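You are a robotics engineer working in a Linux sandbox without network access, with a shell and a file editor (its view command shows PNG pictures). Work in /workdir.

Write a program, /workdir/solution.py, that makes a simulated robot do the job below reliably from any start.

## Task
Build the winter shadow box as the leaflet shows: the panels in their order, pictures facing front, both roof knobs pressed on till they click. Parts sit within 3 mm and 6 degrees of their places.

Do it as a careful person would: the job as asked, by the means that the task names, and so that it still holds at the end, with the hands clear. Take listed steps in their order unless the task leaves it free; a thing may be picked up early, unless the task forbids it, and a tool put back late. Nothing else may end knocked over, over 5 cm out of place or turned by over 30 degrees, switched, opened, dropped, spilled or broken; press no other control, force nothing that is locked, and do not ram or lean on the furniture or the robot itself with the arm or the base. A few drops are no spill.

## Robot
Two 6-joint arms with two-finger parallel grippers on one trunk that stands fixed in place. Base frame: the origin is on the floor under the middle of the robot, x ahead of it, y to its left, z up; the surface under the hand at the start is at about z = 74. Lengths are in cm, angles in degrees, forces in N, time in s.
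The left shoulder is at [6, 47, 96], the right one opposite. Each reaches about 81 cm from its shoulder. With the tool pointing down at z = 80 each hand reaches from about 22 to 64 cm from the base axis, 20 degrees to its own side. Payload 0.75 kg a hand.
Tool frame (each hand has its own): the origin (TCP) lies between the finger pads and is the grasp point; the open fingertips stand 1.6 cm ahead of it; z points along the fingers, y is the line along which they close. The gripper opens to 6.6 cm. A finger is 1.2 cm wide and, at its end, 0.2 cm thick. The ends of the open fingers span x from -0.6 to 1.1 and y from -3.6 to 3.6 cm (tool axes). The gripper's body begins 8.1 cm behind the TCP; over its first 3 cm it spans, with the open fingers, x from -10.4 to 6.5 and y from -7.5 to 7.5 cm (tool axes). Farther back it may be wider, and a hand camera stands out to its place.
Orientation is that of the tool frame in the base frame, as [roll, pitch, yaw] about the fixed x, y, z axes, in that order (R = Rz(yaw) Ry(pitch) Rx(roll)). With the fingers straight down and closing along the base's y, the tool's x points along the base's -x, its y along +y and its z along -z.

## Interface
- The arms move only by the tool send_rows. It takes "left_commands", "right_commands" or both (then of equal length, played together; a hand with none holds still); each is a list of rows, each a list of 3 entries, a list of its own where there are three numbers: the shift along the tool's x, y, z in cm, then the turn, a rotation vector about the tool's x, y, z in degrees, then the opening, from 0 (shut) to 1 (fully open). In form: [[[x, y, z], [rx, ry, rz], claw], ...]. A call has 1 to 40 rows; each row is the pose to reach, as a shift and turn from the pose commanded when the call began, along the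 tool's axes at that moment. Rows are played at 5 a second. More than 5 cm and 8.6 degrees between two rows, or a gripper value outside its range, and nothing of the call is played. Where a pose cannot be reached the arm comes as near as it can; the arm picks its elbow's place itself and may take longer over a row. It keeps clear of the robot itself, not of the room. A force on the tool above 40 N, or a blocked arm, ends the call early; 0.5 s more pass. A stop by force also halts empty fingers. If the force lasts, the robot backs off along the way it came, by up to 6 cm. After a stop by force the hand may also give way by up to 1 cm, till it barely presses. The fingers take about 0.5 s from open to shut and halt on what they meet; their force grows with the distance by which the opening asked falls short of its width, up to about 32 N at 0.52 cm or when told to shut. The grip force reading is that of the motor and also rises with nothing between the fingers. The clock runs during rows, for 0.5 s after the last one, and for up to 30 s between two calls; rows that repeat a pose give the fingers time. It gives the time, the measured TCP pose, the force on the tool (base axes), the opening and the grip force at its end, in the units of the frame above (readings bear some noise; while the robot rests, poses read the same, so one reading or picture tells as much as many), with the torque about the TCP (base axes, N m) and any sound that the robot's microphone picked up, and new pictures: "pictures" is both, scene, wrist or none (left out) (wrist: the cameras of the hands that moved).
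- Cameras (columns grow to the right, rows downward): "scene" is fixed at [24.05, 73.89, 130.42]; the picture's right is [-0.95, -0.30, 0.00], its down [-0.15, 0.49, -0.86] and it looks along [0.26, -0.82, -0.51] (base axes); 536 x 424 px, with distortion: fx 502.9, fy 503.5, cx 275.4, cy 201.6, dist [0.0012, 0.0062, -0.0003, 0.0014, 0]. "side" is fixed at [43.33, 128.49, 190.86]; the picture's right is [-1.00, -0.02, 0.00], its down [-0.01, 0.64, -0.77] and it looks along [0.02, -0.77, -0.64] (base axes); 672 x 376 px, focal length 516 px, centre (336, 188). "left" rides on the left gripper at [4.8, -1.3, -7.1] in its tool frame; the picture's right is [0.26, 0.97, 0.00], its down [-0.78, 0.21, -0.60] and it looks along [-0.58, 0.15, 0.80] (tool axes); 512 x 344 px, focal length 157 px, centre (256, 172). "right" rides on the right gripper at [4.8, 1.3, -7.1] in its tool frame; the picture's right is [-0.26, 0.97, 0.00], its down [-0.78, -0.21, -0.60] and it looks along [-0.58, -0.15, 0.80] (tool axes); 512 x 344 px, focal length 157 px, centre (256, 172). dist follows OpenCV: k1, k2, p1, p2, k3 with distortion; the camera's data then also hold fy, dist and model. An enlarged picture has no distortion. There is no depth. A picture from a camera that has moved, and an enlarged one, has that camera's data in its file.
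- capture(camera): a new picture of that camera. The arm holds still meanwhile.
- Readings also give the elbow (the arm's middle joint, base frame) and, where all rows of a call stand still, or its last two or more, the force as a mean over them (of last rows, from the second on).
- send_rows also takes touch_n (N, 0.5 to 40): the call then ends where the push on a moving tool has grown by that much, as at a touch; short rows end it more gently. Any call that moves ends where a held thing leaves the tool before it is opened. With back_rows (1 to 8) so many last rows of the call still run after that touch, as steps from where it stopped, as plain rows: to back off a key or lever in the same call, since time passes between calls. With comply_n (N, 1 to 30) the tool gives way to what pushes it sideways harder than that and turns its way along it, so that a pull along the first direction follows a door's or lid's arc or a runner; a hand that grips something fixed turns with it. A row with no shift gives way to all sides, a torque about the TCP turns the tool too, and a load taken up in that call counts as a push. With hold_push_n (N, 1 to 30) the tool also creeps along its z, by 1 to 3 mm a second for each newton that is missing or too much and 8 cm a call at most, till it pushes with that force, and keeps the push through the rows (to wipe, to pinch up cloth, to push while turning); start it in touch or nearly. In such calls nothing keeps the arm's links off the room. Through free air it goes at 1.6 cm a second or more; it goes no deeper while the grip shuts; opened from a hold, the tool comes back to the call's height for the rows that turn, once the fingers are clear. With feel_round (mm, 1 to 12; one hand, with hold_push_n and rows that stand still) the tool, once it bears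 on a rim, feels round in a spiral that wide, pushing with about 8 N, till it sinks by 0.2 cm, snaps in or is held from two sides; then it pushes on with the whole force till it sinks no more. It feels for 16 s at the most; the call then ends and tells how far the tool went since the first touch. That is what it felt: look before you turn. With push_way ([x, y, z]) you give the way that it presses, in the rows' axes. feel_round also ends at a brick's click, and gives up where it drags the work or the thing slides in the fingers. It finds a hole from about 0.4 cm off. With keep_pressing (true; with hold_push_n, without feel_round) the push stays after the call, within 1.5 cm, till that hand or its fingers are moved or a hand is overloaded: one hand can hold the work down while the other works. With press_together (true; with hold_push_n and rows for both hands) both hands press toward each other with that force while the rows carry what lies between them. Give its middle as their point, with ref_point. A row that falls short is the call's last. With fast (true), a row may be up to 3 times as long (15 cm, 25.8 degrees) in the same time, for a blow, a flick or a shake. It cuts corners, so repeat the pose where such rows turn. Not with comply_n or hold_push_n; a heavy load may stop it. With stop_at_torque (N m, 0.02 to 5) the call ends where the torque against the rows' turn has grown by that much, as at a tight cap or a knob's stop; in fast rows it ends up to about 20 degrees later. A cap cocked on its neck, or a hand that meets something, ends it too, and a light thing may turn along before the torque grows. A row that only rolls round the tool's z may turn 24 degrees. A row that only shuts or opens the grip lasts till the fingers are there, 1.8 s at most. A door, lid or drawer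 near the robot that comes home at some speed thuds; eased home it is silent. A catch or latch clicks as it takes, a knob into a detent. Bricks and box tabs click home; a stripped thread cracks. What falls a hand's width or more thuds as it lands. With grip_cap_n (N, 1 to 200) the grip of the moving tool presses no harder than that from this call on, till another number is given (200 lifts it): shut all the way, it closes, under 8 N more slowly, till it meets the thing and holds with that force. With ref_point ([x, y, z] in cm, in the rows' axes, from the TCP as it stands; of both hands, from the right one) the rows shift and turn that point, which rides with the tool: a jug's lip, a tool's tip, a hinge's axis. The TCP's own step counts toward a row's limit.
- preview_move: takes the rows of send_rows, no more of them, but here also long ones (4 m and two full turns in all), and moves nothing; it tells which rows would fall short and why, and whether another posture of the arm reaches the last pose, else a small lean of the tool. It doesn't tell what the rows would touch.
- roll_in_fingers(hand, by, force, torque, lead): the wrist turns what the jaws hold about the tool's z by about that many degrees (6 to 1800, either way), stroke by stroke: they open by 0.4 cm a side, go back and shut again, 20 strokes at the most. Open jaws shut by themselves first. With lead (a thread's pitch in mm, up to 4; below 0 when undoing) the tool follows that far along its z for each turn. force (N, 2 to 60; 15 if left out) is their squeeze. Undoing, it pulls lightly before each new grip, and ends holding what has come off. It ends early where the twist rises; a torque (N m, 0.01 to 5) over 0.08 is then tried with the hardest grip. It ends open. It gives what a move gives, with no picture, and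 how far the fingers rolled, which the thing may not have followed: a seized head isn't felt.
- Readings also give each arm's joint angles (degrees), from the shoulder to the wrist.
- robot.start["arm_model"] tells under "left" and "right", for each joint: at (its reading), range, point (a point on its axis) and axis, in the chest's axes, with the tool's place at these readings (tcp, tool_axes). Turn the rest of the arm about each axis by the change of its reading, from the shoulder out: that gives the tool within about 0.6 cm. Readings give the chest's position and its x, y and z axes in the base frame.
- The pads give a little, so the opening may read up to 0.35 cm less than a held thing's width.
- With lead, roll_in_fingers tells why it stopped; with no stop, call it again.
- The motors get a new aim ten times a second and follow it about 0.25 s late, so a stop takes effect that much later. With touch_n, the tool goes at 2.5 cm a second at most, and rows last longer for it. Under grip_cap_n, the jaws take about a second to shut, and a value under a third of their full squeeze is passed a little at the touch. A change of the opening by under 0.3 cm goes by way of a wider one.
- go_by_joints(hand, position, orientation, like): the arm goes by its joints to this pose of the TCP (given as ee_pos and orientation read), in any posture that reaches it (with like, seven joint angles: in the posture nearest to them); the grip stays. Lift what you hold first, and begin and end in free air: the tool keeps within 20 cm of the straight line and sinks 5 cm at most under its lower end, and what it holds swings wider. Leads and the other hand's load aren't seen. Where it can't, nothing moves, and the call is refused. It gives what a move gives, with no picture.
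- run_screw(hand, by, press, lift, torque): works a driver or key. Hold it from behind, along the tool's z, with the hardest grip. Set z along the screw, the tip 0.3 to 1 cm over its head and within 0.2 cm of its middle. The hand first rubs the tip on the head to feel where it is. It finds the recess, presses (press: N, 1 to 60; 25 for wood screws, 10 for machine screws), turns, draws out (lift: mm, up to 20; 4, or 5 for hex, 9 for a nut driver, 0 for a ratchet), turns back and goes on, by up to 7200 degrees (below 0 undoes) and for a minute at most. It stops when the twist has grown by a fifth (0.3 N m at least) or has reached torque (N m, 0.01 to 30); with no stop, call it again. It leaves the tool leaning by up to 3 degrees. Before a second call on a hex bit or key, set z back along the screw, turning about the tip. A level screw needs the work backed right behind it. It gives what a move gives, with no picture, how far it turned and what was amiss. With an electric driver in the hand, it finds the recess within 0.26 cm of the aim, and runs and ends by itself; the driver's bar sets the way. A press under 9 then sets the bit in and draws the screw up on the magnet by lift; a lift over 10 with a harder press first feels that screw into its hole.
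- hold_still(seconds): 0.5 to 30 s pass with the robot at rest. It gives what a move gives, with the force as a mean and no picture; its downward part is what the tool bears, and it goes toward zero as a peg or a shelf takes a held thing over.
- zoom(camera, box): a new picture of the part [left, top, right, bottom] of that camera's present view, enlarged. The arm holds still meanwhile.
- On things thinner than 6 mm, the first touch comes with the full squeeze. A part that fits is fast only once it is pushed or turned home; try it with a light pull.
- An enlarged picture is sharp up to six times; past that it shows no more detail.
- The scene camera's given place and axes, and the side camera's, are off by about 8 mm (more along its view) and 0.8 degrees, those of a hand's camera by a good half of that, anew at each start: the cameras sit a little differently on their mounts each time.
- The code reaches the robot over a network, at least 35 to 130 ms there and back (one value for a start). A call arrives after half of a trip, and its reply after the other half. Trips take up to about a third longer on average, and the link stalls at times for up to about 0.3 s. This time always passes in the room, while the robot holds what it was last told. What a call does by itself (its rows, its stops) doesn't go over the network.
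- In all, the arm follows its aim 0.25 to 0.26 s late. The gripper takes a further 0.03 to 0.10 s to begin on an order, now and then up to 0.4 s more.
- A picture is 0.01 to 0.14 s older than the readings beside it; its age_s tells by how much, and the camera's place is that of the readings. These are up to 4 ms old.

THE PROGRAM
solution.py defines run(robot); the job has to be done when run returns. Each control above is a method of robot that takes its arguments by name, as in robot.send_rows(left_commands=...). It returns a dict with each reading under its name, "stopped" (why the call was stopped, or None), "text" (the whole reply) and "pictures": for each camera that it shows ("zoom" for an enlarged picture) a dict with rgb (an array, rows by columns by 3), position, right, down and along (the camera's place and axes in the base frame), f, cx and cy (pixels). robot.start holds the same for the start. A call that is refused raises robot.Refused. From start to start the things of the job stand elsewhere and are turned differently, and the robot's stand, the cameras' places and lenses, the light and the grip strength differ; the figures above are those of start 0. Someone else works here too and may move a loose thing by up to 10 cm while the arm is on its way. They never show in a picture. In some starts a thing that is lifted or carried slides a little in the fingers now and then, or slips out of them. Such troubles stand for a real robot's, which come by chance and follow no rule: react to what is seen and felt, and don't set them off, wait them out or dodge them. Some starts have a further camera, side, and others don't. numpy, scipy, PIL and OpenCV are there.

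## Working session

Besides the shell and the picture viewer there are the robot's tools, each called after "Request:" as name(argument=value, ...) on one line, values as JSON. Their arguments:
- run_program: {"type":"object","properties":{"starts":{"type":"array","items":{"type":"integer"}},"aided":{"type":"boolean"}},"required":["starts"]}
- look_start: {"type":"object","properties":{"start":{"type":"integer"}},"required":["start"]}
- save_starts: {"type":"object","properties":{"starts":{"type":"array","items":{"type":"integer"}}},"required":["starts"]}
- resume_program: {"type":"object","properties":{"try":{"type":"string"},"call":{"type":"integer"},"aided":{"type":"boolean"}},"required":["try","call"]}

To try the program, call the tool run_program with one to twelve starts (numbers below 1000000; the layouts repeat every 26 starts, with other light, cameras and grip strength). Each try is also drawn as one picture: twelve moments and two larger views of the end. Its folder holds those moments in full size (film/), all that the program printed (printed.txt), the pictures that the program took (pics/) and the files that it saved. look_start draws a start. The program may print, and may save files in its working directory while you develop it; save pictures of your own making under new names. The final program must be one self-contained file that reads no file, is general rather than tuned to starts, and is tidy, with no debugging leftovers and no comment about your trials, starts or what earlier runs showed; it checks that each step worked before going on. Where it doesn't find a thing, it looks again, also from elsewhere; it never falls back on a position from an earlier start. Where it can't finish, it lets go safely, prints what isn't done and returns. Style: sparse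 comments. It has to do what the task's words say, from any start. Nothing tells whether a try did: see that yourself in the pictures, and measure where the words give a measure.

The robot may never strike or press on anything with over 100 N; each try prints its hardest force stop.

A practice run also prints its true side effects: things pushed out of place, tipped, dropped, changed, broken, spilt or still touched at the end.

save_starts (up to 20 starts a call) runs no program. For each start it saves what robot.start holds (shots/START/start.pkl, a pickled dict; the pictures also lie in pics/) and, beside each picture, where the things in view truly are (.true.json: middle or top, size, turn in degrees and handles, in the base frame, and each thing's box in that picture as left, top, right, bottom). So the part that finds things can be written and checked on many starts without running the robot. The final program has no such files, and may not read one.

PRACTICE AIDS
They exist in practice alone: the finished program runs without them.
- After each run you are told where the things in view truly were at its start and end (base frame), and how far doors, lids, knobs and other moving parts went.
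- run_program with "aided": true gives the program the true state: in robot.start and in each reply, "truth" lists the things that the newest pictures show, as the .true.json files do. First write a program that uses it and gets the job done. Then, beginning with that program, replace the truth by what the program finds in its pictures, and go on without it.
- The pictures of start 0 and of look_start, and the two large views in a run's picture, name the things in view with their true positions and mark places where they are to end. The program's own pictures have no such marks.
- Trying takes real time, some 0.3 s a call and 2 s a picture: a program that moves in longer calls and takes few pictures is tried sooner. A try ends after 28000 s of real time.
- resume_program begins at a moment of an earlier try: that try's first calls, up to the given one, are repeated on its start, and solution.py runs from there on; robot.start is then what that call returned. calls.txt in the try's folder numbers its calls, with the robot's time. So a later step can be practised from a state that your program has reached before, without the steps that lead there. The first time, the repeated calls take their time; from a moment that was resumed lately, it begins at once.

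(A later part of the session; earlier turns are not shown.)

```bash
cd /workdir && cat src/f_job.py
```

```text
# ---------------------------------------------------------------- grips

class Grip:
    """One way to hold a thing: the tool's pose in the thing's axes as the jaws meet it, and once they are snug."""

    def __init__(self, cost, point, heading, tilt, gap, askew=0):
        self.cost, self.gap, self.askew, self.kind = cost, gap, askew, self
        self.snug = tips_at(point, rot(Z, heading + 180) @ rot(Y, tilt) @ DOWN)
        pivot = pose(point - 0.6 * rot(Z, heading)[:, 0])
        self.tool = pivot @ pose(R=rot(Z, askew)) @ inv(pivot) @ self.snug


def panel_grips():
    """By the top bar; a panel beyond that reach is taken by its corner, with the jaws askew."""
    grips = []
    for heading, side in ((0, -1), (180, 1)):
        grips += [Grip(abs(tilt - 35) / 20 + abs(x - 1.5) / 3, (side * x, 0, 9.05), heading, tilt, 3)
                  for tilt in range(20, 71, 5) for x in (0, 1.5, 3, 4.2)]
        grips += [Grip(2 + abs(tilt - 55) / 20 + (askew / 15) ** 2, (side * 5.3, 0, 8.1), heading, tilt, 3.4, askew)
                  for tilt in range(45, 71, 5) for askew in range(-48, 49, 4)]
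    return grips


def round_grips(height, gap):
    """From any side; at the end of the arm's reach the fingertips may stay a little short of the middle."""
    grips = []
    for tilt, short in [(t, 0) for t in (0, 8, -8, 16, -16, 25, -25, 35, -35, 45, -45, -52, -58)] + [(t, 0.1 * gap) for t in (45, -52, -58)]:
        for heading in range(0, 360, 10):
            point = rot(Z, heading) @ (-short * np.sign(tilt), 0, height + 0.5 * abs(math.sin(math.radians(tilt))))
            grips.append(Grip(abs(tilt) / 10 + 0.5 * (tilt < 0) + 10 * short, point, heading, tilt, gap))
            grips[-1].kind = tilt
    return grips


def roof_grips():
    return [Grip(abs(tilt - 10) / 15 + cost, (0, 0, 0.9 + 0.6 * abs(math.sin(math.radians(tilt)))), heading, tilt, gap)
            for heading, gap, cost in ((0, 4.2, 0), (180, 4.2, 0), (90, 6.6, 2.5), (270, 6.6, 2.5)) for tilt in range(-55, 56, 5)]


def tamp_grips(height, headings):
    return [Grip(abs(tilt) / 10, (0, 0, height), heading, tilt, 0) for heading in headings for tilt in range(-32, 33, 8)]


def frame_grips():
    return [Grip(abs(tilt - 15) / 30 + abs(y + 2.6) / 2, (x, y, 8), heading, tilt, 4.6)
            for x in (-6.8, 6.8) for y in (-6.2, -4.4, -2.6, -0.8, 1) for heading in (90, 270) for tilt in range(-45, 46, 15)]


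def strain(q):
    """How awkward a posture is; a stretched arm feels its own friction as a large force."""
    bend, roll, pitch = np.degrees(q[2:5])
    spare = np.degrees(np.minimum(q - LIMITS[0], LIMITS[1] - q)).min()
    return (np.maximum([(52 - bend) / 12, (35 - pitch) / 12, (abs(roll) - 60) / 30, (6 - spare) / 1.5], 0) ** 2).sum()


def backed(T, cm):
    """A tool pose drawn back and up."""
    return shifted(T, cm * unit(Z - T[:3, 2]))


def turns(point, count):
    return [pose(point, rot(Z, 360 * i / count)) for i in range(count)]


def box_round(middle, half):
    return np.add(middle, np.multiply(half, [(x, y, z) for x in (-1, 1) for y in (-1, 1) for z in (-1, 1)]))


# ---------------------------------------------------------------- taking and putting

class Hands(Finder):

    def __init__(self, robot):
        super().__init__(robot)
        self.rests = {}

    def fits(self, arm, T, gap, pts, margin, lift=5):
        """Whether the hand can come down to a pose, and leave it again."""
        shape = gripper_shape(gap, arm.side)
        return (all(arm.joints(P, spare=1) is not None for P in (T, backed(T, lift))) and self.room(shape, T, pts[:0]) > 0.5
                and all(self.room(shape, backed(T, cm), pts, False) > margin for cm in (0, lift / 3, lift)))

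    def choose(self, thing, grips, use):
        """The best arm and grip; use(arm, grip) tells the added cost of working with them, or None."""
        W, options, costs = thing.world(), [], {}
        own = apply(W, thing.shape.skin)
        for arm in self.arms:
            pts = self.obstacles(arm, [self.other(arm), thing])
            for grip in grips:
                q = arm.joints(W @ grip.tool, spare=1)
                if q is not None:
                    options.append((grip.cost + strain(q), arm, grip, pts))
        best, least = None, np.inf
        for cost, arm, grip, pts in sorted(options, key=lambda o: o[0]):
            if cost >= least:
                break
            if (arm, grip.kind) not in costs:
                costs[arm, grip.kind] = use(arm, grip)
            more, T = costs[arm, grip.kind], W @ grip.tool
            if more is not None and cost + more < least and self.fits(arm, T, grip.gap, pts, 0.5) and self.fits(arm, T, grip.gap, own, 0.2):
                best, least = (arm, grip), cost + more
        note("choose", thing.name, best and (best[0].name, round(least, 1), best[1].tool[:3, 3], best[1].tool[:3, 2], best[1].askew, np.degrees(best[0].joints(W @ best[1].tool)).round()))
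        return best

    def landing(self, arm, thing, tool, gap, parent, places):
        """Of the places, the easiest at which to set down a thing held so: (cost, place)."""
        pts, options = self.obstacles(arm, [self.other(arm), thing]), []
        for place in places:
            qs = [arm.joints(parent.world() @ shifted(place, (0, 0, up)) @ tool, spare=5) for up in (0, 5)]
            if all(q is not None for q in qs):
                options.append((max(map(strain, qs)) + 0.3 * abs(qs[0][5]), place))
        for margin, penalty in ((1.0, 0), (0.3, 2)):
            for cost, place in sorted(options, key=lambda o: o[0]):
                T = parent.world() @ place @ tool
                high = pts[pts[:, 2] > apply(T, TIPS)[2]]
                if self.fits(arm, T, gap, high, margin) and self.fits(arm, shifted(T, (0, 0, 3)), gap, high, margin):
                    return cost + penalty, place
        return None, None

    def reach(self, thing, arm, grip):
        """Bring the fingers to a grip on a thing, looking at it on the way."""
        if thing.parent is not self.other(arm):
            self.aside(self.other(arm))
        arm.grip, was = grip.gap / 6.6, thing.world()
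        self.travel(arm, backed(was @ grip.tool, 8 if thing is self.frame else 5.5))
        self.sight(arm, thing)
        if not self.fits(arm, thing.world() @ grip.tool, grip.gap, self.obstacles(arm, [thing]), 0.2):
            raise Trouble("the %s cannot be gripped as planned" % thing.name)
        if apart(was, thing.world())[0] > 1.5:
            arm.glide(backed(thing.world() @ grip.tool, 5.5))
        arm.glide(backed(thing.world() @ grip.tool, 2.4), pace=1)
        self.sight(arm, thing)
        goal = thing.world() @ grip.tool
        arm.glide(backed(goal, 1), pace=0.8)
        for _ in range(4):
            arm.glide(goal, pace=0.25, ease=0.4)
            off = np.linalg.norm(apply(arm.T, TIPS) - apply(goal, TIPS))
            if off < 0.17:
                break
        note("reach", thing.name, apply(arm.T, TIPS) - apply(goal, TIPS))
        if off > 0.6:
            raise Trouble("the fingers do not get round the %s" % thing.name)

    def take(self, thing, arm, grip):
        """Shut the fingers on a thing; tells how it stood."""
        self.reach(thing, arm, grip)
        stood = thing.world()
        held = inv(grip.snug) @ grip.tool @ inv(arm.T) @ stood
        held[1, 3] = inv(grip.snug)[1, 3]
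        arm.fingers(0)
        note("gap", arm.gap, arm.force, arm.reply[arm.name + "_gripper_force"])
        if arm.gap < 0.06:
            arm.fingers(grip.gap)
            raise Trouble("the fingers have missed the %s" % thing.name)
        self.rests[thing] = [] if thing.parent in self.arms else [(thing.parent, thing.T)]
        self.belief.put(thing, held, spread(0.15, 1.5), arm)
        arm.held, arm.heard = thing, ""
        return stood

    def rise(self, arm, spare):
        """Lift what an arm holds straight up until it is that far above all that is round it."""
        thing, start, pts = arm.held, arm.T, self.obstacles(arm, self.arms)
        own = apply(thing.world(), thing.shape.skin)
        near = spatial.cKDTree(own[:, :2]).query(pts[:, :2])[0] < 0.7
        up = max(pts[near, 2].max(initial=0), self.ground(own).max() + 1) + spare - own[:, 2].min()
        for extra in np.arange(0, 6, 0.7):
            if arm.T[2, 3] > start[2, 3] + up - 0.4 and not (thing in self.panels and 0.3 < arm.gap < 0.7 and extra < 4):
                return
            arm.glide(shifted(start, (0, 0, up + extra)), pace=0.4, learn=False)
            note("rise", round(up, 1), arm.T[:3, 3] - start[:3, 3], arm.force, arm.gap)
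            arm.feel()
        raise Trouble("the %s does not come up" % thing.name)

    def fetch(self, thing, grips, use):
        """Have a thing in a hand, clear of where it stood; gives the arm, or None if no grip will do."""
        for arm in self.arms:
            if arm.held is thing:
                return arm
        for wanted in (self.board, thing):
            if wanted in self.sought:
                self.find(wanted)
        choice = self.choose(thing, grips, use)
        if not choice:
            return None
        arm, grip = choice
        up = self.take(thing, arm, grip)[:3, 2]
        if thing in self.panels:
            self.jolt(0.4 if grip.askew else 0.1)
        if grip.askew:
            # Held askew it binds in its slot, and a stretched arm that is held back would drag the board.
            arm.go_on(shifted(arm.pose_at(arm.goal), 8 * (Z - up)))
            self.press(arm, 2.2, 18, 1)
        self.rise(arm, 3 if grip.askew else 1.6)
        if grip.askew:
            self.slide(arm, 0.5 + abs(grip.askew) / 22)
            self.look(arm, corners_of(thing), 2)
            self.slide(arm, 1.5)
            note("snug", arm.gap, twist(grip.snug @ thing.T) * np.r_[1, 1, 1, 57, 57, 57])
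        return arm

    def hand_over(self, giver, grips, use):
        """Pass a thing to the other hand, which takes it by one of the grips; gives that arm."""
        thing, taker, tool, gap = giver.held, self.other(giver), inv(giver.held.T), min(6.6, round(giver.gap) + 2.5)
        hand = np.concatenate([apply(backed(tool, cm), gripper_shape(gap, giver.side).skin[::2]) for cm in (0, 3, 6)])
        grips = [g for g in grips if all(self.room(gripper_shape(g.gap, taker.side), backed(g.tool, cm), hand, False) > 0.7 for cm in (0, 3, 6))]
        grips = [(g, g.cost + cost) for g, cost in ((g, use(taker, g.snug)) for g in grips if not g.askew) if cost is not None]
        middle, pts, options = pose(-thing.shape.skin.mean(0)), self.obstacles(None, [thing]), []
        for x, y, (axis, lean) in itertools.product((31, 38), (0, 10, -10), ((X, 0), (X, 35), (X, -35), (Y, 35), (Y, -35))):
            for W in turns((x, y, 99), 24):
                W = W @ pose(R=rot(axis, lean)) @ middle
                qs = [giver.joints(T, spare=4) for T in (W @ tool, backed(W @ tool, 4))]
                for grip, cost in grips if all(q is not None for q in qs) and strain(qs[0]) < 3 else ():
                    q = taker.joints(W @ grip.tool, spare=6)
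                    if q is not None:
                        options.append((cost + strain(q) + strain(qs[0]) + abs(lean) / 35, W, grip))
        for cost, W, grip in sorted(options, key=lambda o: o[0]):
            if (min(self.room(giver.shape, W @ tool, pts), self.room(thing.shape, W, pts)) > 2.5
                    and self.fits(taker, W @ grip.tool, grip.gap, np.concatenate([pts, apply(W, hand)]), 0.7, 6)):
                note("hand over", round(cost, 1), W[:3, 3], W[:3, 2], round(yaw_of(W)), grip.tool[:3, 3], grip.tool[:3, 2])
                self.aside(taker)
                self.travel(giver, W @ tool)
                self.take(thing, taker, grip)
                self.let_go(giver, gap)
                taker.feel()
                return taker
        raise Trouble("the %s cannot be passed to the other hand" % thing.name)

    def let_go(self, arm, gap):
        arm.relax()
        arm.fingers(gap)
        arm.held = None
        self.withdraw(arm)

    def withdraw(self, arm):
        ways = [backed(arm.T, cm) for cm in (2, 4, 6)]
        arm.glide(*itertools.takewhile(lambda T: arm.joints(T, arm.q) is not None, ways), pace=1, learn=False)

    def set_down(self, arm, place):
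        """Put what an arm holds on the table."""
        thing = arm.held
        self.travel(arm, self.table.T @ shifted(place, (0, 0, 4)) @ inv(thing.T))
        self.slide(arm)
        self.look(arm, corners_of(thing), 2)
        goal = self.table.T @ place @ inv(thing.T)
        arm.glide(shifted(goal, (0, 0, 1)), pace=1)
        arm.go_on(shifted(goal, (0, 0, -0.3)))
        arm.feel()
        self.lay(thing, *thing.world()[:2, 3], yaw_of(thing.world()), 0.5, 3)
        self.let_go(arm, min(6.6, arm.gap + 2))

    def free_spot(self, arm, thing, keep_off):
        pts, size = np.concatenate([self.obstacles(None, [thing]), keep_off])[:, :2], np.ptp(thing.shape.skin[:, 0])
        spots = [np.array([x, y * arm.side]) for x in (31, 28, 34) if x + size / 2 < 39 or x == 28 for y in (24, 28, 32, 20, 36, 40, 44)]
        return turns((*max(spots, key=lambda p: min(7 + size / 2, np.linalg.norm(pts - p, axis=1).min())), 0), 24)

    def park(self, thing, grips, keep_off):
        """Move a thing to a free spot within easy reach."""
        def landing(arm, tool, gap, up=0):
            return self.landing(arm, thing, tool, gap, self.table, [shifted(T, up * Z) for T in self.free_spot(arm, thing, keep_off)])

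        arm = self.fetch(thing, grips, lambda arm, grip: landing(arm, grip.snug, grip.gap)[0])
        for up in (0, 0.4, 0.8) if arm else ():
            place = landing(arm, inv(thing.T), round(min(6.6, arm.gap + 2), 1), up)[1]
            if place is not None:
                self.set_down(arm, place)
                return self.sight(arm, thing)
        raise Trouble("the %s cannot be reached" % thing.name)

    def press(self, arm, cm, newtons, way=-1):
        """Go straight down or up by at most cm, or to a click, with up to that force where it does not give."""
        line, start, push = arm.pose_at(arm.goal), arm.T[2, 3], 0
        aim = line.copy()
        while push <= newtons and way * (arm.T[2, 3] - start) < cm and not arm.clicked():
            height = arm.T[2, 3]
            aim[2, 3] = way * max(way * aim[2, 3], way * height + 0.35)
            stopped, drift = arm.bear(aim, -way * push), (arm.T - line)[:2, 3]
            note("press", push, arm.T[:3, 3] - line[:3, 3], arm.force, arm.gap, arm.heard)
            if stopped or np.linalg.norm(drift) > 0.8 or -way * arm.force[2] > 10 + newtons:
                break
            aim[:2, 3] = line[:2, 3] + np.clip((aim - line)[:2, 3] - 0.6 * drift, -0.3, 0.3)
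            push += max(1, newtons / 6) * (way * (arm.T[2, 3] - height) < 0.12)
        arm.relax()
        arm.feel()

    # ------------------------------------------------------------ working at the frame

    def watch(self, arm, at, angles):
< truncated lines 290-398 >
....mean(rooms) - 0.01 * len(way), way))
        note("frame way", [round(w[0], 2) for w in ways])
        return max(ways, key=lambda w: w[0])[1]

    def clear_way(self, light):
        if not light.known:
            return
        way = self.frame_way()
        swept = np.concatenate([apply(T, self.frame.shape.skin[::7]) for T in way])
        end = apply(way[-1], self.frame.shape.skin)
        gaps = [np.linalg.norm(pts[:, :2] - light.world()[:2, 3], axis=1).min() for pts in (swept, end)]
        if light.parent is not self.table or gaps[0] < 4.5 or gaps[1] < 7:
            self.park(light, round_grips(0.75, 6.2), swept)

    def carry_frame(self):
        """Take the frame as far along its way as one grip allows."""
        frame, way, reach = self.frame, self.frame_way(), {}
        pts = self.obstacles(None, [frame])

        def use(arm, grip):
            q, worst, count = arm.joints(frame.world() @ grip.tool), 0, 0
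            for T in way:
                q = arm.joints(shifted(T, (0, 0, 2.5)) @ grip.tool, q, 8)
                if q is None or strain(q) > 5 or self.room(gripper_shape(2, arm.side), shifted(T, (0, 0, 1)) @ grip.tool, pts) < 0.8:
                    break
                worst, count = max(worst, strain(q)), count + 1
            while count and not self.fits(arm, way[count - 1] @ grip.tool, grip.gap, pts, 0.5, 8):
                count -= 1
            reach[arm, grip] = count
            return worst + 20 * (1 - count / len(way)) + 4 * (count < len(way)) if count else None

        choice = self.choose(frame, frame_grips(), use)
        if not choice:
            raise Trouble("the frame cannot be reached")
        arm, way, start = choice[0], way[:reach[choice]], frame.world()
        note("carry", len(way), way[-1][:2, 3].round(), round(yaw_of(way[-1])))
        self.take(frame, *choice)
        tool, trim = inv(frame.T), arm.trim
        low, high = ([pose((*T[:2, 3], z), rot(Z, yaw_of(T))) @ tool for T in [start] + way] for z in (start[2, 3] + 0.2, self.table.T[2, 3] + 2.2))
        # At full stretch the frame is too heavy to lift, so it slides until it is near enough.
        far = len(list(itertools.takewhile(lambda q: q[2] < math.radians(56), arm.line(low, 99, arm.q))))
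        parts = [low[i:min(i + 4, far + 1)] for i in range(1, far + 1, 4)] + [high[far:far + 1]] * 3 + [high[i:i + 4] for i in range(far + 1, len(high), 4)]
        try:
            for part in filter(None, parts):
                for _ in range(2):
                    if not arm.glide(*part, pace=1):
                        break
                    part = part[-1:]
                arm.feel()
                note(" carried", twist(inv(part[-1] @ frame.T) @ frame.world()) * np.r_[1, 1, 1, 57, 57, 57], arm.force, arm.gap)
                if np.linalg.norm((arm.T - part[-1])[:2, 3]) > 2 or apart(arm.T, part[-1])[1] > 6:
                    break
        finally:
            T = frame.world()
            self.jolt(0.3)
            self.lay(frame, *T[:2, 3], yaw_of(T), 0.8, 3)
            arm.glide(frame.world() @ tool, pace=0.5, learn=False)
            arm.trim = trim
            arm.glide(frame.world() @ tool, learn=False)
            self.let_go(arm, 4.6)
        self.sight(arm, frame)
        note("frame", truly(self, frame))

    def place_frame(self):
        """Bring the frame to where both arms can work on it, with its front to the robot."""
        for _ in range(7):
            x, y, yaw = np.subtract((*self.frame.T[:2, 3], yaw_of(self.frame.T)), self.work_place())
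            if -2 < x < 1 and abs(y) < 2.5 and abs(wrap(yaw)) < 6 and self.on_mat(corners_of(self.frame)).max() < -0.1:
                return
            self.carry_frame()
        raise Trouble("the frame does not get to the work place")

    def over(self, thing, grips, places, gap, up, angles):
        """Fetch a thing and hold it above the best of its places; gives the arm and that place."""
        def use(arm, grip):
            return self.landing(arm, thing, grip.snug, min(gap, grip.gap), self.frame, places)[0]

        for parked in (False, True):
            arm = self.fetch(thing, grips, use)
            place = arm and self.landing(arm, thing, inv(thing.T), round(min(gap, arm.gap + 1.2), 1), self.frame, places)[1]
            if place is not None:
                break
            if parked:
                raise Trouble("the %s cannot be brought to its place" % thing.name)
            self.park(thing, grips, corners_of(self.frame))
        self.rests[thing].append((self.frame, place))
        self.travel(arm, self.holding(arm, shifted(place, (0, 0, up))))
        self.watch(arm, place[:3, 3] + (0, 0, 1), angles)
        return arm, place

    def leave(self, arm, place, sigma, gap, pts):
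        """Let go of a thing at its place and look at it."""
        thing = arm.held
        self.let_go(arm, gap)
        self.belief.put(thing, place, sigma, self.frame)
        self.check(arm, thing, pts)
        note("placed", thing.name, twist(inv(place) @ thing.T) * np.r_[1, 1, 1, 57, 57, 57], truly(self, thing), truly(self, self.frame))

    def sits(self, thing, point, cm, deg, holder=None):
        """Whether a thing was last seen upright at a point of the frame."""
        T = inv(self.frame.world()) @ thing.world()
        return (thing.parent is (holder or self.frame) and thing not in self.sought and (np.abs(T[:3, 3] - point) < cm).all()
                and T[2, 2] > math.cos(math.radians(deg)))

    def seat_light(self, light, ring):
        point, scene = (*ring, FLOOR), box_round((*ring, 3.5), (6, 5, 3))
        if not self.sits(light, point, 0.2, 5):
            arm, place = self.over(light, round_grips(0.75, 6.2), turns(point, 24), 4.9, 3.5, ((35, 35), (25, 35), (35, 50), (20, 50)))
            light.buried = 0.5  # its foot is easily taken for the ring's rim
            self.sink(arm, place, RING_TOP - FLOOR, np.zeros((1, 3)), 0.05, scene, 3)
            self.leave(arm, place, spread(0.2, (3, 3, 0)), 4.9, scene)
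        if not self.sits(light, point, 0.2, 5):
            raise Trouble("the tea light does not sit in its ring")

    def enter(self, arm, y):
        """Start a held panel in a groove. One corner enters first and leans on its wall, which brings the other inside."""
        panel, side = arm.held, -np.sign(arm.held.T[2, 0])
        feet, scene = np.array([(side * 6.4, 0, 0), (-side * 6.4, 0, 0), (0, 0, 10)]), box_round((0, y, 16.5), (7.7, 3, 8.5))

        def corner(x, depth, tilt):
            return pose((side * x, y, WALL_TOP - depth), rot(Y, side * tilt)) @ pose((-side * 6.4, 0, 0))

        self.travel(arm, self.holding(arm, corner(6.2, -4, 5)))
        self.watch(arm, (0, y, 16), ((40, 30), (40, 42), (-40, 30), (-40, 42), (25, 35), (-25, 35), (25, 50)))
        self.belief.loosen(panel, spread(0.1, 1))
        for _ in range(8):
            self.check(arm, panel, scene)
            miss = self.miss(panel, pose((0, y, WALL_TOP)), feet)[:2]
            note("feet", miss.ravel(), apply(inv(panel.T), TIPS), truly(self, panel))
            if miss[:, 2].max() < -1.0 and np.abs(miss[:, :2]).max() < 0.5:
                return
            if self.align(arm, corner(6.2, -0.55, 5), feet, [(0.12, 0.12, 0.2)] * 2 + [(0.3, 0.3, 0.3)]):
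                arm.go_on(self.holding(arm, corner(6.2, 0.7, 5)), pace=0.3)
                miss = self.miss(panel, corner(6.2, 0.7, 5), feet)
                note("enter", miss.ravel(), arm.force)
                if miss[0, 2] < 0.5:
                    drift = np.clip(miss[:2].mean(0), -0.25, 0.25) * (1, 0.7, 0)
                    way = corner(6.64, 0.72, 5), corner(6.58, 1.6, 4), corner(6.4, 2.4, 1.5)
                    arm.go_on(*(self.holding(arm, shifted(place, -drift)) for place in way), pace=0.3)
                    note("enter", self.miss(panel, way[-1], feet).ravel(), arm.force)
                arm.feel()
        raise Trouble("the %s does not enter its groove" % panel.name)

    def insert(self, panel, y):
        frame, pts = self.frame, self.obstacles(None, [panel])
        scene = box_round((0, y, 9), (7.7, 5, 4.5))

        def at(height):
            return pose((0, y, height))

        def lowest(arm, tool):
            """How low the hand can take the panel."""
            shape, poses = gripper_shape(1.1, arm.side), ((h, frame.world() @ at(h) @ tool) for h in np.arange(FLOOR + 0.2, 9, 0.3))
            return next((h for h, T in poses if arm.joints(T, spare=2) is not None and self.room(shape, T, pts) > 0.4), None)

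        def use(arm, tool):
            lean = pose(R=rot(Y, -5 * np.sign(tool[0, 2])))
            places = at(FLOOR + 5), at(WALL_TOP) @ lean, at(WALL_TOP + 4.5) @ lean
            qs = [arm.joints(frame.world() @ place @ tool, spare=3) for place in places]
            h = None if any(q is None for q in qs) else lowest(arm, tool)
            return h and (h - FLOOR) / 2 + max(map(strain, qs))

        if panel.parent is not frame:
            arm = self.fetch(panel, panel_grips(), lambda arm, grip: min(7, use(arm, grip.snug) or 7))
            if not arm:
                raise Trouble("the %s cannot be reached" % panel.name)
            note("use", use(arm, inv(panel.T)))
            if (use(arm, inv(panel.T)) or 7) >= 7:
                arm = self.hand_over(arm, panel_grips(), use)
            self.rests[panel].append((frame, at(FLOOR)))
            self.enter(arm, y)
            pts = self.obstacles(None, [panel])
            h = lowest(arm, inv(panel.T))
            if h:
                arm.go_on(*(self.holding(arm, at(z)) for z in (max(h, WALL_TOP - 3.2), h)), pace=0.7)
                note("down", h, self.miss(panel, at(h), np.zeros((1, 3))).ravel(), arm.force)
                self.check(arm, panel, scene)
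                note("down", self.miss(panel, at(h), np.zeros((1, 3))).ravel(), truly(self, panel))
                if not self.sits(panel, (0, y, h), (1.5, 0.5, 1.5), 5, arm):
                    raise Trouble("the %s does not slide down its groove" % panel.name)
            self.leave(arm, at(FLOOR), spread((0.05, 0.02, 0.9), (0.1, 0.3, 0.1)), 1.1, scene)
        if not self.sits(panel, (0, y, FLOOR), 0.3, 3):
            self.tamp(panel, tamp_grips(PANEL_TOP + 0.6, (90, 270)), panel.T[2, 3] - FLOOR + 1, 9, scene)
        if not self.sits(panel, (0, y, FLOOR), 0.3, 3):
            raise Trouble("the %s is not down in its groove" % panel.name)

    def lay_roof(self):
        roof, point = self.roof, (0, PEGS[0][1], WALL_TOP)
        scene, keys = box_round(point, (8, 7, 4)), np.array([(x, 0, 0) for x, _ in PEGS])
        if not self.sits(roof, point, 0.25, 2):
            arm, place = self.over(roof, roof_grips(), turns(point, 2), 6.6, 4.5, ((35, 40), (-35, 40), (20, 50), (-20, 50)))
            self.sink(arm, place, PEG_TOP - WALL_TOP, keys, 0.08, scene, 3)
            self.leave(arm, place, spread((0.1, 0.1, 0.4), (2, 2, 0.5)), min(6.6, arm.gap + 2), scene)
        if not self.sits(roof, point, 0.25, 2):
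            raise Trouble("the roof does not lie on the walls")

    def press_knob(self, knob, peg):
        point, scene = (*peg, WALL_TOP + ROOF_THICK), box_round((*peg, 12.5), (5, 5, 3))
        clicked = False
        if not self.sits(knob, point, (0.4, 0.4, 1.1), 25):
            arm, place = self.over(knob, round_grips(0.6, 4.2), turns(point, 24), 3.5, 4, ((35, 25), (-35, 25), (20, 35), (-20, 35)))
            self.sink(arm, place, PEG_TOP - point[2], np.zeros((1, 3)), 0.04, scene, 9)
            self.press(arm, 1.5, 12)
            self.leave(arm, place, spread((0.1, 0.1, 0.3), (2, 2, 0)), 3.5, scene)
            clicked = arm.clicked()
        if not clicked:
            # A click between two moves is not heard; then a firm press and the knob's height must tell.
            self.tamp(knob, tamp_grips(KNOB_TOP + 0.6, range(0, 360, 30)), 2.5, 12, scene)
        if not self.sits(knob, point, 0.4 if clicked else 0.3, 10):
            raise Trouble("the knob has not clicked on")

    # ------------------------------------------------------------ when a step fails

    def trace(self, arm, thing):
        """See whether a thing that has left the fingers is where it came from or where it was to go."""
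        lost = thing.world()
        self.let_go(arm, 3)
        for parent, T in self.rests[thing]:
            if np.linalg.norm((parent.world() @ T - lost)[:2, 3]) < 2.5:
                self.belief.put(thing, T, spread(0.15, 2), parent)
                if self.look(arm, corners_of(thing), 2).get(thing, 0) > 0.55:
                    return
        self.lay(thing, *lost[:2, 3], yaw_of(lost), 1, 5)
        self.sought.append(thing)

    def recover(self):
        for arm in self.arms:
            if arm.held and arm.gap < 0.06:
                self.trace(arm, arm.held)
            elif arm.held:
                self.rise(arm, 2)
            elif self.room(arm.shape, arm.T, self.obstacles(arm)) < 2:
                self.withdraw(arm)
        if self.frame in self.sought:
            self.find(self.frame)

    def persist(self, step, *args):
        for attempt in range(5):
            try:
                if attempt:
                    self.recover()
                return step(*args)
            except Trouble as trouble:
                note("TROUBLE", trouble)
                if attempt == 4:
                    raise

    def steps(self):
        yield "finding the parts", self.survey
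        for light in self.lights:
            yield "room for the frame", self.clear_way, light
        yield "the frame's place", self.place_frame
        for i, (light, ring) in enumerate(zip(self.lights, RINGS)):
            yield "tea light %d" % (i + 1), self.seat_light, light, ring
            yield "the frame's place", self.place_frame
        for panel, y in zip(self.panels, GROOVES):
            yield panel.name, self.insert, panel, y
        yield "roof", self.lay_roof
        for i, (knob, peg) in enumerate(zip(self.knobs, PEGS)):
            yield "knob %d" % (i + 1), self.press_knob, knob, peg

    def finish(self):
        """Put down whatever is still held and take the hands away."""
        with contextlib.suppress(Trouble, self.robot.Refused):
            self.recover()
        for arm in self.arms:
            with contextlib.suppress(Trouble, self.robot.Refused):
                if arm.held:
                    self.park(arm.held, [], np.zeros((1, 3)))
            with contextlib.suppress(Trouble, self.robot.Refused):
                if arm.held:
                    self.let_go(arm, 6.6)
                self.aside(arm)


def run(robot):
    job = Job(robot)
    steps = list(job.steps())
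    try:
        while steps:
            checkpoint(job)
            job.persist(*steps[0][1:])
            steps.pop(0)
        print("The shadow box is built.")
    except (Trouble, robot.Refused) as trouble:
        print("Stopped: %s. Not done: %s." % (trouble, ", ".join(dict.fromkeys(step[0] for step in steps))))
    finally:
        job.finish()
```

```bash
cd /workdir && sed -n 286,402p src/f_job.py
```

```text
    # ------------------------------------------------------------ working at the frame

    def watch(self, arm, at, angles):
        """Bring the other hand's camera to where it sees a point of the frame."""
        watcher, at = self.other(arm), apply(self.frame.world(), at)
        pts, shape = self.obstacles(watcher), gripper_shape(6.6, watcher.side)
        for (turn, rise), far in ((a, f) for a in angles + ((0, 35), (0, 55)) for f in (25, 29, 34)):
            way = rot(Z, -watcher.side * turn) @ rot(X, watcher.side * rise) @ (watcher.side * Y)
            T = self.viewpoint(at, at + far * way)
            q = watcher.joints(T, spare=3)
            if q is not None and q[2] > 0.7 and self.room(shape, T, pts) > 2.6:
                watcher.grip = 1.0
                note("watch", turn, rise, far)
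                if apart(watcher.T, T)[0] > 2:
                    self.travel(watcher, T)
                return
        raise Trouble("no place to watch from")

    def check(self, arm, thing, pts):
        """Look at a thing at the frame with the other hand's camera and with the arm's own."""
        things = [n for n in self.things if n is thing or self.frame in n.chain()]
        for doubt in (0.1, 0.6, 1.8):
            self.belief.loosen(self.frame, spread((doubt, doubt, 0), (0, 0, 3 * doubt)))
            if arm.held:
                self.slide(arm, 0.9 + doubt)
            elif doubt > 0.1:
                self.belief.loosen(thing, spread(doubt / 2, 3 * doubt))
            other = self.look(self.other(arm), apply(self.frame.world(), pts), 1 + doubt, things)
            covered = arm.held and thing not in self.missed
            own = self.look(arm, apply(self.frame.world(), pts), 1 + doubt, things)
            if self.frame in other and (thing in other or covered or doubt > 1 and thing in own):
                return
        if self.frame not in other:
            self.sought.append(self.frame)
        elif not arm.held:
            self.sought.append(thing)
        raise Trouble("the %s is not to be seen at the frame" % thing.name)

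    def miss(self, thing, place, keys):
        return apply(inv(self.frame.world()) @ thing.world(), keys) - apply(place, keys)

    def holding(self, arm, place):
        """The tool pose that has the held thing at a place in the frame's axes."""
        return self.frame.world() @ place @ inv(arm.held.T)

    def align(self, arm, place, keys, within):
        """Hold a thing at a place, its key points within that much; tells whether it was seen from near enough to go on."""
        before = self.miss(arm.held, place, keys)
        near = (np.abs(before) < (0.8, 0.8, 1.2)).all()
        if before[:, 2].min() < -0.2:
            arm.glide(shifted(arm.T, (0, 0, 1 - before[:, 2].min())), pace=0.5, learn=False)
        for move in range(5 if near else 1):
            arm.sneak(self.holding(arm, place))
            arm.feel()
            if (np.abs(self.miss(arm.held, place, keys)) < np.multiply(within, 1 + move / 4)).all():
                break
        note("align", move, before.ravel(), '->', self.miss(arm.held, place, keys).ravel())
        return near

    def sink(self, arm, place, meet, keys, within, pts, newtons):
        """Lower a held thing until it is in the ring or on the pegs that it meets at a height above its place."""
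        arm.heard = ""
        for _ in range(10):
            self.check(arm, arm.held, pts)
            miss = self.miss(arm.held, place, keys)
            note("sink", miss.ravel(), truly(self, arm.held), truly(self, self.frame))
            if miss[:, 2].max() < 0.65 * meet and np.abs(miss[:, :2]).max() < 0.3:
                return
            if self.align(arm, shifted(place, (0, 0, meet + 0.35)), keys, (within, within, 0.15)):
                self.press(arm, meet + 0.8, newtons)
                note("sunk", self.miss(arm.held, place, keys).ravel(), arm.force)
                if arm.clicked():
                    return
        raise Trouble("the %s does not go down into its place" % arm.held.name)

    def tamp(self, thing, grips, cm, newtons, pts):
        """Press a thing at the frame down with shut fingers, and look at it."""
        choice = self.choose(thing, grips, lambda arm, grip: 0)
        if not choice:
            raise Trouble("the %s cannot be pressed down" % thing.name)
        self.reach(thing, *choice)
        arm = choice[0]
        arm.heard = ""
        self.press(arm, cm, newtons)
        self.withdraw(arm)
        self.belief.loosen(thing, spread((0.05, 0.02, 0.7), 1))
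        self.watch(arm, pts.mean(0), ((35, 30), (-35, 30), (20, 45), (-20, 45)))
        self.check(arm, thing, pts)


# ---------------------------------------------------------------- the job

class Job(Hands):

    def work_place(self):
        edge = apply(self.board.world(), (0, -15, 0))[0]
        return min(31.0, edge - 10.5), 0.0, -90.0

    def frame_way(self):
        """Poses along which the frame can be carried to the work place."""
        x, y, yaw = start = (*self.frame.T[:2, 3], yaw_of(self.frame.T))
        gx, gy, goal = self.work_place()
        pts, turn, ways = self.obstacles(None, [self.frame] + self.lights), wrap(goal - yaw), []
        options = [[], [(gx, y, yaw)]]
        for tx in (gx, 30.5, 32):
            options += [[(tx, gy, yaw), (tx, gy, yaw + turn)]] + [[(tx, y, yaw), (tx, ty, yaw), (tx, ty, yaw + turn)] for ty in (y, gy)]
        for vias in options:
            corners = np.array([start] + vias + [(gx, gy, yaw + turn)])
            way = np.concatenate([np.linspace(a, b, math.ceil(np.abs((b - a) / (2, 2, 8)).max()) + 1)[1:] for a, b in zip(corners, corners[1:])])
            way = [self.table.T @ pose((x, y, 0), rot(Z, yaw)) for x, y, yaw in way]
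            rooms = [min(2.0, self.room(self.frame.shape, shifted(T, (0, 0, 1)), pts, False)) for T in way]
            ways.append((min(rooms[2:] or rooms) + np.mean(rooms) - 0.01 * len(way), way))
        note("frame way", [round(w[0], 2) for w in ways])
        return max(ways, key=lambda w: w[0])[1]

    def clear_way(self, light):
```

```bash
cd /workdir && cat src/a_base.py src/b_shapes.py
```

```text
import contextlib
import functools
import itertools
import math

import cv2
import numpy as np
from scipy import ndimage, optimize, spatial
from scipy.spatial.transform import Rotation

X, Y, Z = np.eye(3)
SIDE = {"left": 1, "right": -1}


def unit(v):
    v = np.asarray(v, float)
    return v / (np.linalg.norm(v, axis=-1, keepdims=True) + 1e-12)


def rot(axis, deg):
    return cv2.Rodrigues(unit(axis) * math.radians(deg))[0]


def rotvec(R):
    return Rotation.from_matrix(R).as_rotvec()


def pose(p=(0, 0, 0), R=None):
    T = np.eye(4)
    T[:3, 3] = p
    if R is not None:
        T[:3, :3] = R
    return T


def inv(T):
    return pose(-T[:3, :3].T @ T[:3, 3], T[:3, :3].T)


def apply(T, pts):
    return np.asarray(pts, float) @ T[:3, :3].T + T[:3, 3]


def step(v):
    """The pose made of a shift v[:3] and a rotation vector v[3:]."""
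    return pose(v[:3], cv2.Rodrigues(np.asarray(v[3:], float))[0])


def twist(T):
    return np.r_[T[:3, 3], rotvec(T[:3, :3])]


def shifted(T, d):
    return pose(T[:3, 3] + np.asarray(d, float), T[:3, :3])


def apart(A, B):
    """Distance (cm) and angle (degrees) between two poses."""
    v = twist(inv(A) @ B)
    return np.linalg.norm(v[:3]), math.degrees(np.linalg.norm(v[3:]))


def between(A, B, s):
    return A @ step(s * twist(inv(A) @ B))


def yaw_of(T):
    return math.degrees(math.atan2(T[1, 0], T[0, 0]))


def wrap(deg):
    return (deg + 180) % 360 - 180


# ---------------------------------------------------------------- shapes (cm)

STEP, OUTLINE, GAP, LINE = range(4)

# ln(red / green), ln(blue / green), the tolerance of each, and the range of brightness
COLOURS = {
    "wood": (0.21, -0.38, 0.16, 0.16, 25, 300), "brass": (0.22, -0.75, 0.3, 0.5, 25, 300), "mat": (0.0, 0.01, 0.16, 0.16, 10, 190),
    "finger": (0.05, -0.05, 0.4, 0.4, 0, 105), "wax": (0.05, -0.09, 0.13, 0.15, 70, 300), "flame": (0.3, -0.75, 0.22, 0.28, 55, 300),
    "knob": (0.85, -0.08, 0.2, 0.42, 20, 300), "sky": (-0.28, 0.45, 0.14, 0.14, 10, 190), "mountain": (0.26, 0.36, 0.13, 0.18, 10, 210),
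    "tower": (-0.5, -0.06, 0.14, 0.14, 10, 210), "cottage": (0.85, -0.02, 0.2, 0.2, 10, 210), "fir": (-0.33, -0.33, 0.14, 0.14, 10, 190),
    "snowman": (0.05, -0.08, 0.12, 0.12, 70, 300), "arch": (0.24, -0.72, 0.13, 0.13, 30, 300),
}
PAINTS, PALETTE = list(COLOURS), np.array(list(COLOURS.values()), np.float32)
PANELS = ["sky", "mountain", "tower", "cottage", "fir", "snowman", "arch"]
TAWNY, PALE = np.isin(PAINTS, ("wood", "brass")), np.isin(PAINTS, ("wax", "snowman"))


def likeness(rgb, paint):
    """From 0 to 1: how well colours agree with a paint, in any light."""
    r0, b0, dr, db, low, high = np.moveaxis(PALETTE[paint], -1, 0)
    log = np.log(rgb + 4)
    r, b, grey = log[..., 0] - log[..., 1], log[..., 2] - log[..., 1], rgb.mean(-1)
    vivid = np.clip((r * r0 + b * b0) / (r0 * r0 + b0 * b0), 0.65, 1.5)
    miss = ((r - vivid * r0) / dr) ** 2 + ((b - vivid * b0) / db) ** 2
    return np.clip(np.minimum(grey - low, high - grey) / 30 + 1, 0, 1) / (1 + miss * miss)


class Shape:
    """A thing's edges, to be matched in pictures, and its convex solids."""

    def __init__(self, convex=False, blur=0.03):
        self.edges, self.solids, self.corners = [], [], []
        self.convex, self.blur = convex, blur

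    def edge(self, a, b, n1, n2, paint, kind=STEP, out=None):
        out = np.add(n1, n2) if out is None else out
        self.edges.append(np.r_[a, b, n1, n2, out, PAINTS.index(paint), kind])

    def solid(self, lo, hi):
        self.hull([(x, y, z) for x in (lo[0], hi[0]) for y in (lo[1], hi[1]) for z in (lo[2], hi[2])])

    def hull(self, pts):
        """A solid from eight corners, ordered as those of a box."""
        pts, planes = np.array(pts, float), []
        for i, j, k in ((0, 1, 2), (4, 5, 6), (0, 1, 4), (2, 3, 6), (0, 2, 4), (1, 3, 5)):
            n = unit(np.cross(pts[j] - pts[i], pts[k] - pts[i]))
            n *= np.sign(n @ (pts[i] - pts.mean(0)))
            planes.append(np.r_[n, -(pts @ n).max()])
        self.solids.append(planes)
        self.corners.append(pts)

    def column(self, r, height):
        for a in np.arange(4) * 45:
            self.hull(np.array([(x, y, z) for x in (-r, r) for y in (-0.4 * r, 0.4 * r) for z in (0, height)]) @ rot(Z, a))

    def box(self, lo, hi, paint, radius=0.0, foot=True, kind=STEP):
        lo, hi, E = np.minimum(lo, hi), np.maximum(lo, hi), np.eye(3)
        self.solid(lo + 0.3 * radius, hi - 0.3 * radius)
        mid, half = (lo + hi) / 2, (hi - lo) / 2 - radius
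        turns = np.radians(np.linspace(0, 90, 4 if radius else 2))
        for i, j, k in ((0, 1, 2), (1, 2, 0), (2, 0, 1)):
            for u in (E[j], -E[j]):
                for v in (E[k], -E[k]):
                    if not foot and (u + v)[2] < 0:
                        continue
                    fan = [u * math.cos(t) + v * math.sin(t) for t in turns]
                    for n1, n2 in zip(fan, fan[1:]):
                        c = mid + half * (u + v) + radius * unit(n1 + n2)
                        self.edge(c - half * E[i], c + half * E[i], n1, n2, paint, OUTLINE if radius else kind)

    def lathe(self, x, y, profile, paint, n=32):
        """An upright round body from its (radius, height) profile, foot first."""
        def at(a, r, z):
            return np.array([x + r * math.cos(a), y + r * math.sin(a), z])

        d = np.diff(profile, axis=0)
        slopes = [(0, -1)] + [tuple(unit((dz, -dr))) for dr, dz in d] + [(0, 1)]
        h = math.pi / n
        for a in np.arange(n) * 2 * h:
            for i, (r, z) in enumerate(profile):
                n1, n2 = (at(a, *s) - (x, y, 0) for s in slopes[i:i + 2])
                self.edge(at(a - h, r, z), at(a + h, r, z), n1, n2, paint, OUTLINE)
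                if i + 1 < len(profile):
                    n1, n2 = (at(a + s, *slopes[i + 1]) - (x, y, 0) for s in (-h, h))
                    self.edge(at(a, r, z), at(a, *profile[i + 1]), n1, n2, paint, OUTLINE)

    def circle(self, x, y, z, r, paint, kind, inward=False, n=32):
        for a in np.arange(n) * 2 * math.pi / n:
            u, t = np.array([math.cos(a), math.sin(a), 0]), np.array([-math.sin(a), math.cos(a), 0])
            c, out = np.array([x, y, z]) + r * u, -u if inward else u
            e = t * r * math.pi / n
            self.edge(c - e, c + e, Z, Z if kind == GAP else out, paint, kind, out)

    def done(self):
        self.edges = np.array(self.edges).reshape(-1, 17)
        self.solids, self.corners = np.array(self.solids), np.array(self.corners)
        self.skin = np.concatenate([skin(c) for c in self.corners])
        lo, hi = self.skin.min(0), self.skin.max(0)
        self.middle, self.size, self.paint = (lo + hi) / 2, np.linalg.norm(hi - lo) / 2, int(self.edges[0, 15])
        return self


def skin(corners, spacing=0.8):
    """Points all over a solid given by its eight corners."""
    counts = [int(np.linalg.norm(corners[i] - corners[0]) / spacing) + 2 for i in (4, 2, 1)]
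    u = np.stack(np.meshgrid(*(np.linspace(0, 1, n) for n in counts)), -1).reshape(-1, 3)
    u = u[((u == 0) | (u == 1)).any(1)]
    w = np.stack([1 - u, u], -1)
    return np.einsum("na,nb,nc,abcd->nd", w[:, 0], w[:, 1], w[:, 2], corners.reshape(2, 2, 2, 3))


def domed(r, z0, z1, rim):
    t = np.radians(np.linspace(0, 90, 5))
    return [(r, z0)] + list(zip(r - rim + rim * np.cos(t), z1 - rim + rim * np.sin(t)))


# The frame's y runs from its front to its back; every thing's z starts at its underside.
FLOOR, WALL_TOP, RING_TOP, PEG_TOP, MAT_TOP = 1.8, 11.9, 2.28, 13.52, 0.6
GROOVES = -2.6 + 1.8 * np.arange(3, -4, -1)
RINGS, PEGS = [(-4, 6.5), (4, 6.5)], [(-7.1, -2.6), (7.1, -2.6)]
SLOTS = [(-17.2, y) for y in (-10, -3, 4, 11)] + [(17.2, y) for y in (-3, 4, 11)]
ROOF_THICK, HANDLE_TOP, KNOB_TOP, PANEL_TOP = 0.45, 2.29, 1.95, 10.0


def frame_shape():
    s, top, slit, flare = Shape(), WALL_TOP, 0.165, 0.465
    s.box((-8, -9.2, 0.18), (8, 9.2, FLOOR), "wood", 0.19)
    for k in (1, -1):
        rib, wall, n = 5.9 * k, 6.5 * k, -k * X
        s.box((wall, -9, FLOOR), (7.7 * k, 3.8, top), "wood", foot=False)
        s.edges = [e for e in s.edges if not np.allclose((e[0], e[3]), wall)]
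        s.solid((rib, -8.9, FLOOR), (wall, 3.7, top - 0.5))
        for y in GROOVES:
            for d in (1, -1):
                slope = unit(Z - d * Y)
                s.edge((rib, y + d * slit, FLOOR), (rib, y + d * slit, top - 0.5), n, n, "wood", GAP, -d * Y)
                s.edge((rib, y + d * flare, top), (wall, y + d * flare, top), Z, slope, "wood")
                s.edge((rib, y + d * slit, top - 0.5), (rib, y + d * flare, top), n, slope, "wood")
            s.edge((wall, y - flare, top), (wall, y + flare, top), Z, n, "wood")
        for y0, y1 in zip(GROOVES[1:], GROOVES):
            s.edge((rib, y0 + flare, top), (rib, y1 - flare, top), Z, n, "wood")
        for x, facing in ((rib, n), (7.7 * k, -n)):
            s.edge((x, -9, FLOOR), (x, 3.8, FLOOR), facing, facing, "wood", STEP, -Z)
        for y, facing in ((-9, -Y), (3.8, Y)):
            s.edge((rib, y, FLOOR), (rib, y, top - 0.5), n, facing, "wood")
    for x, y in PEGS:
        s.lathe(x, y, [(0.3, top), (0.3, PEG_TOP - 0.2), (0.17, PEG_TOP)], "wood", 16)
        s.circle(x, y, PEG_TOP, 0.17, "wood", STEP, n=8)
        s.solid((x - 0.2, y - 0.2, top), (x + 0.2, y + 0.2, PEG_TOP - 0.1))
    for x, y in RINGS:
        s.circle(x, y, RING_TOP, 2.26, "brass", STEP)
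        s.circle(x, y, RING_TOP, 1.91, "brass", STEP, True)
    return s.done()


def board_shape():
    s = Shape()
    s.box((-38.5, -15, -MAT_TOP), (38.5, 15, 0), "mat", kind=OUTLINE)
    s.solids, s.corners = [], []
    for x, y in SLOTS:
        for d in (1, -1):
            s.box((x - RAIL[0], y + d * RAIL[1], 0), (x + RAIL[0], y + d * RAIL[2], RAIL[3]), "wood", 0.1, foot=False)
    for x in np.arange(-37.5, 38):
        s.edge((x, -14, 0), (x, 14, 0), Z, Z, "mat", LINE, X)
    for y in range(-14, 15):
        s.edge((-37.5, y, 0), (37.5, y, 0), Z, Z, "mat", LINE, Y)
    return s.done()


RAIL = (5, 0.22, 1.02, 1.6)


def panel_shape(paint):
    s = Shape(convex=True)
    s.box((-6.4, -0.15, 0), (6.4, 0.15, PANEL_TOP), paint, kind=OUTLINE)
    return s.done()


def roof_shape():
    s = Shape()
    s.box((-8, -6.6, 0), (8, 6.6, ROOF_THICK), "wood")
    s.box((-2.8, -0.75, ROOF_THICK), (2.8, 0.75, HANDLE_TOP), "wood", 0.3, foot=False)
    for x, _ in PEGS:
        s.circle(x, 0, ROOF_THICK, 0.37, "wood", GAP, True, 16)
    return s.done()


def light_shape():
    s = Shape(convex=True)
    s.lathe(0, 0, [(1.85, 0), (1.85, 1.66)], "wax")
    s.lathe(0, 0, [(0.36, 1.96), (0.43, 2.36), (0.39, 2.76), (0.23, 3.26), (0.08, 3.56)], "flame", 12)
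    s.column(1.85, 1.66)
    s.solid((-0.3, -0.3, 1.66), (0.3, 0.3, 3.6))
    return s.done()


def knob_shape():
    s = Shape(convex=True)
    s.lathe(0, 0, domed(0.9, 0, KNOB_TOP, 0.6), "knob")
    s.column(0.9, KNOB_TOP - 0.1)
    return s.done()


@functools.lru_cache(None)
def gripper_shape(gap, side):
    s = Shape(blur=0.2)
    sections = [(1.6, -0.1, 0.9, 0, 0.25), (-2.4, -1.55, 1.9, 0.3, 1.95), (-4.6, -2.4, 3.1, 0.45, 2.55), (-8.1, -2.7, 2.6, 0.55, 2.7)]
    for k in (1, -1):
        for pair in zip(sections, sections[1:]):
            s.hull([(p[i], k * (gap / 2 + p[j]), p[0]) for i in (1, 2) for j in (3, 4) for p in pair])
        tip, heel, back = (np.array([x, k * (gap / 2 + y), 1.6]) for x, y in ((0.9, 0), (-0.07, 0), (0.9, 0.23)))
        s.edge(back, back + 2.2 * np.array([0.21, 0.434 * k, -1]), X, -X, "finger", OUTLINE, X + k * Y + Z)
        s.edge(tip, heel, X, -X, "finger", OUTLINE, 0.3 * Z - k * Y)
        s.edge(heel, heel + 4 * np.array([-0.362, 0.1 * k, -1]), X, -X, "finger", OUTLINE, -k * Y)
    s.solid((-2.5, -7.6, -10.4), (2.5, 7.6, -8.1))
    s.solid((2.5, -1.3 * side - 1.3, -9.8), (6.8, -1.3 * side + 1.3, -7.2))
    s.solid((-11, -2.3, -15.2), (-3, 2.3, -10.7))
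    s.solid((-3.7, -3.3, -23), (3.3, 3.3, -10.4))
    return s.done()
```

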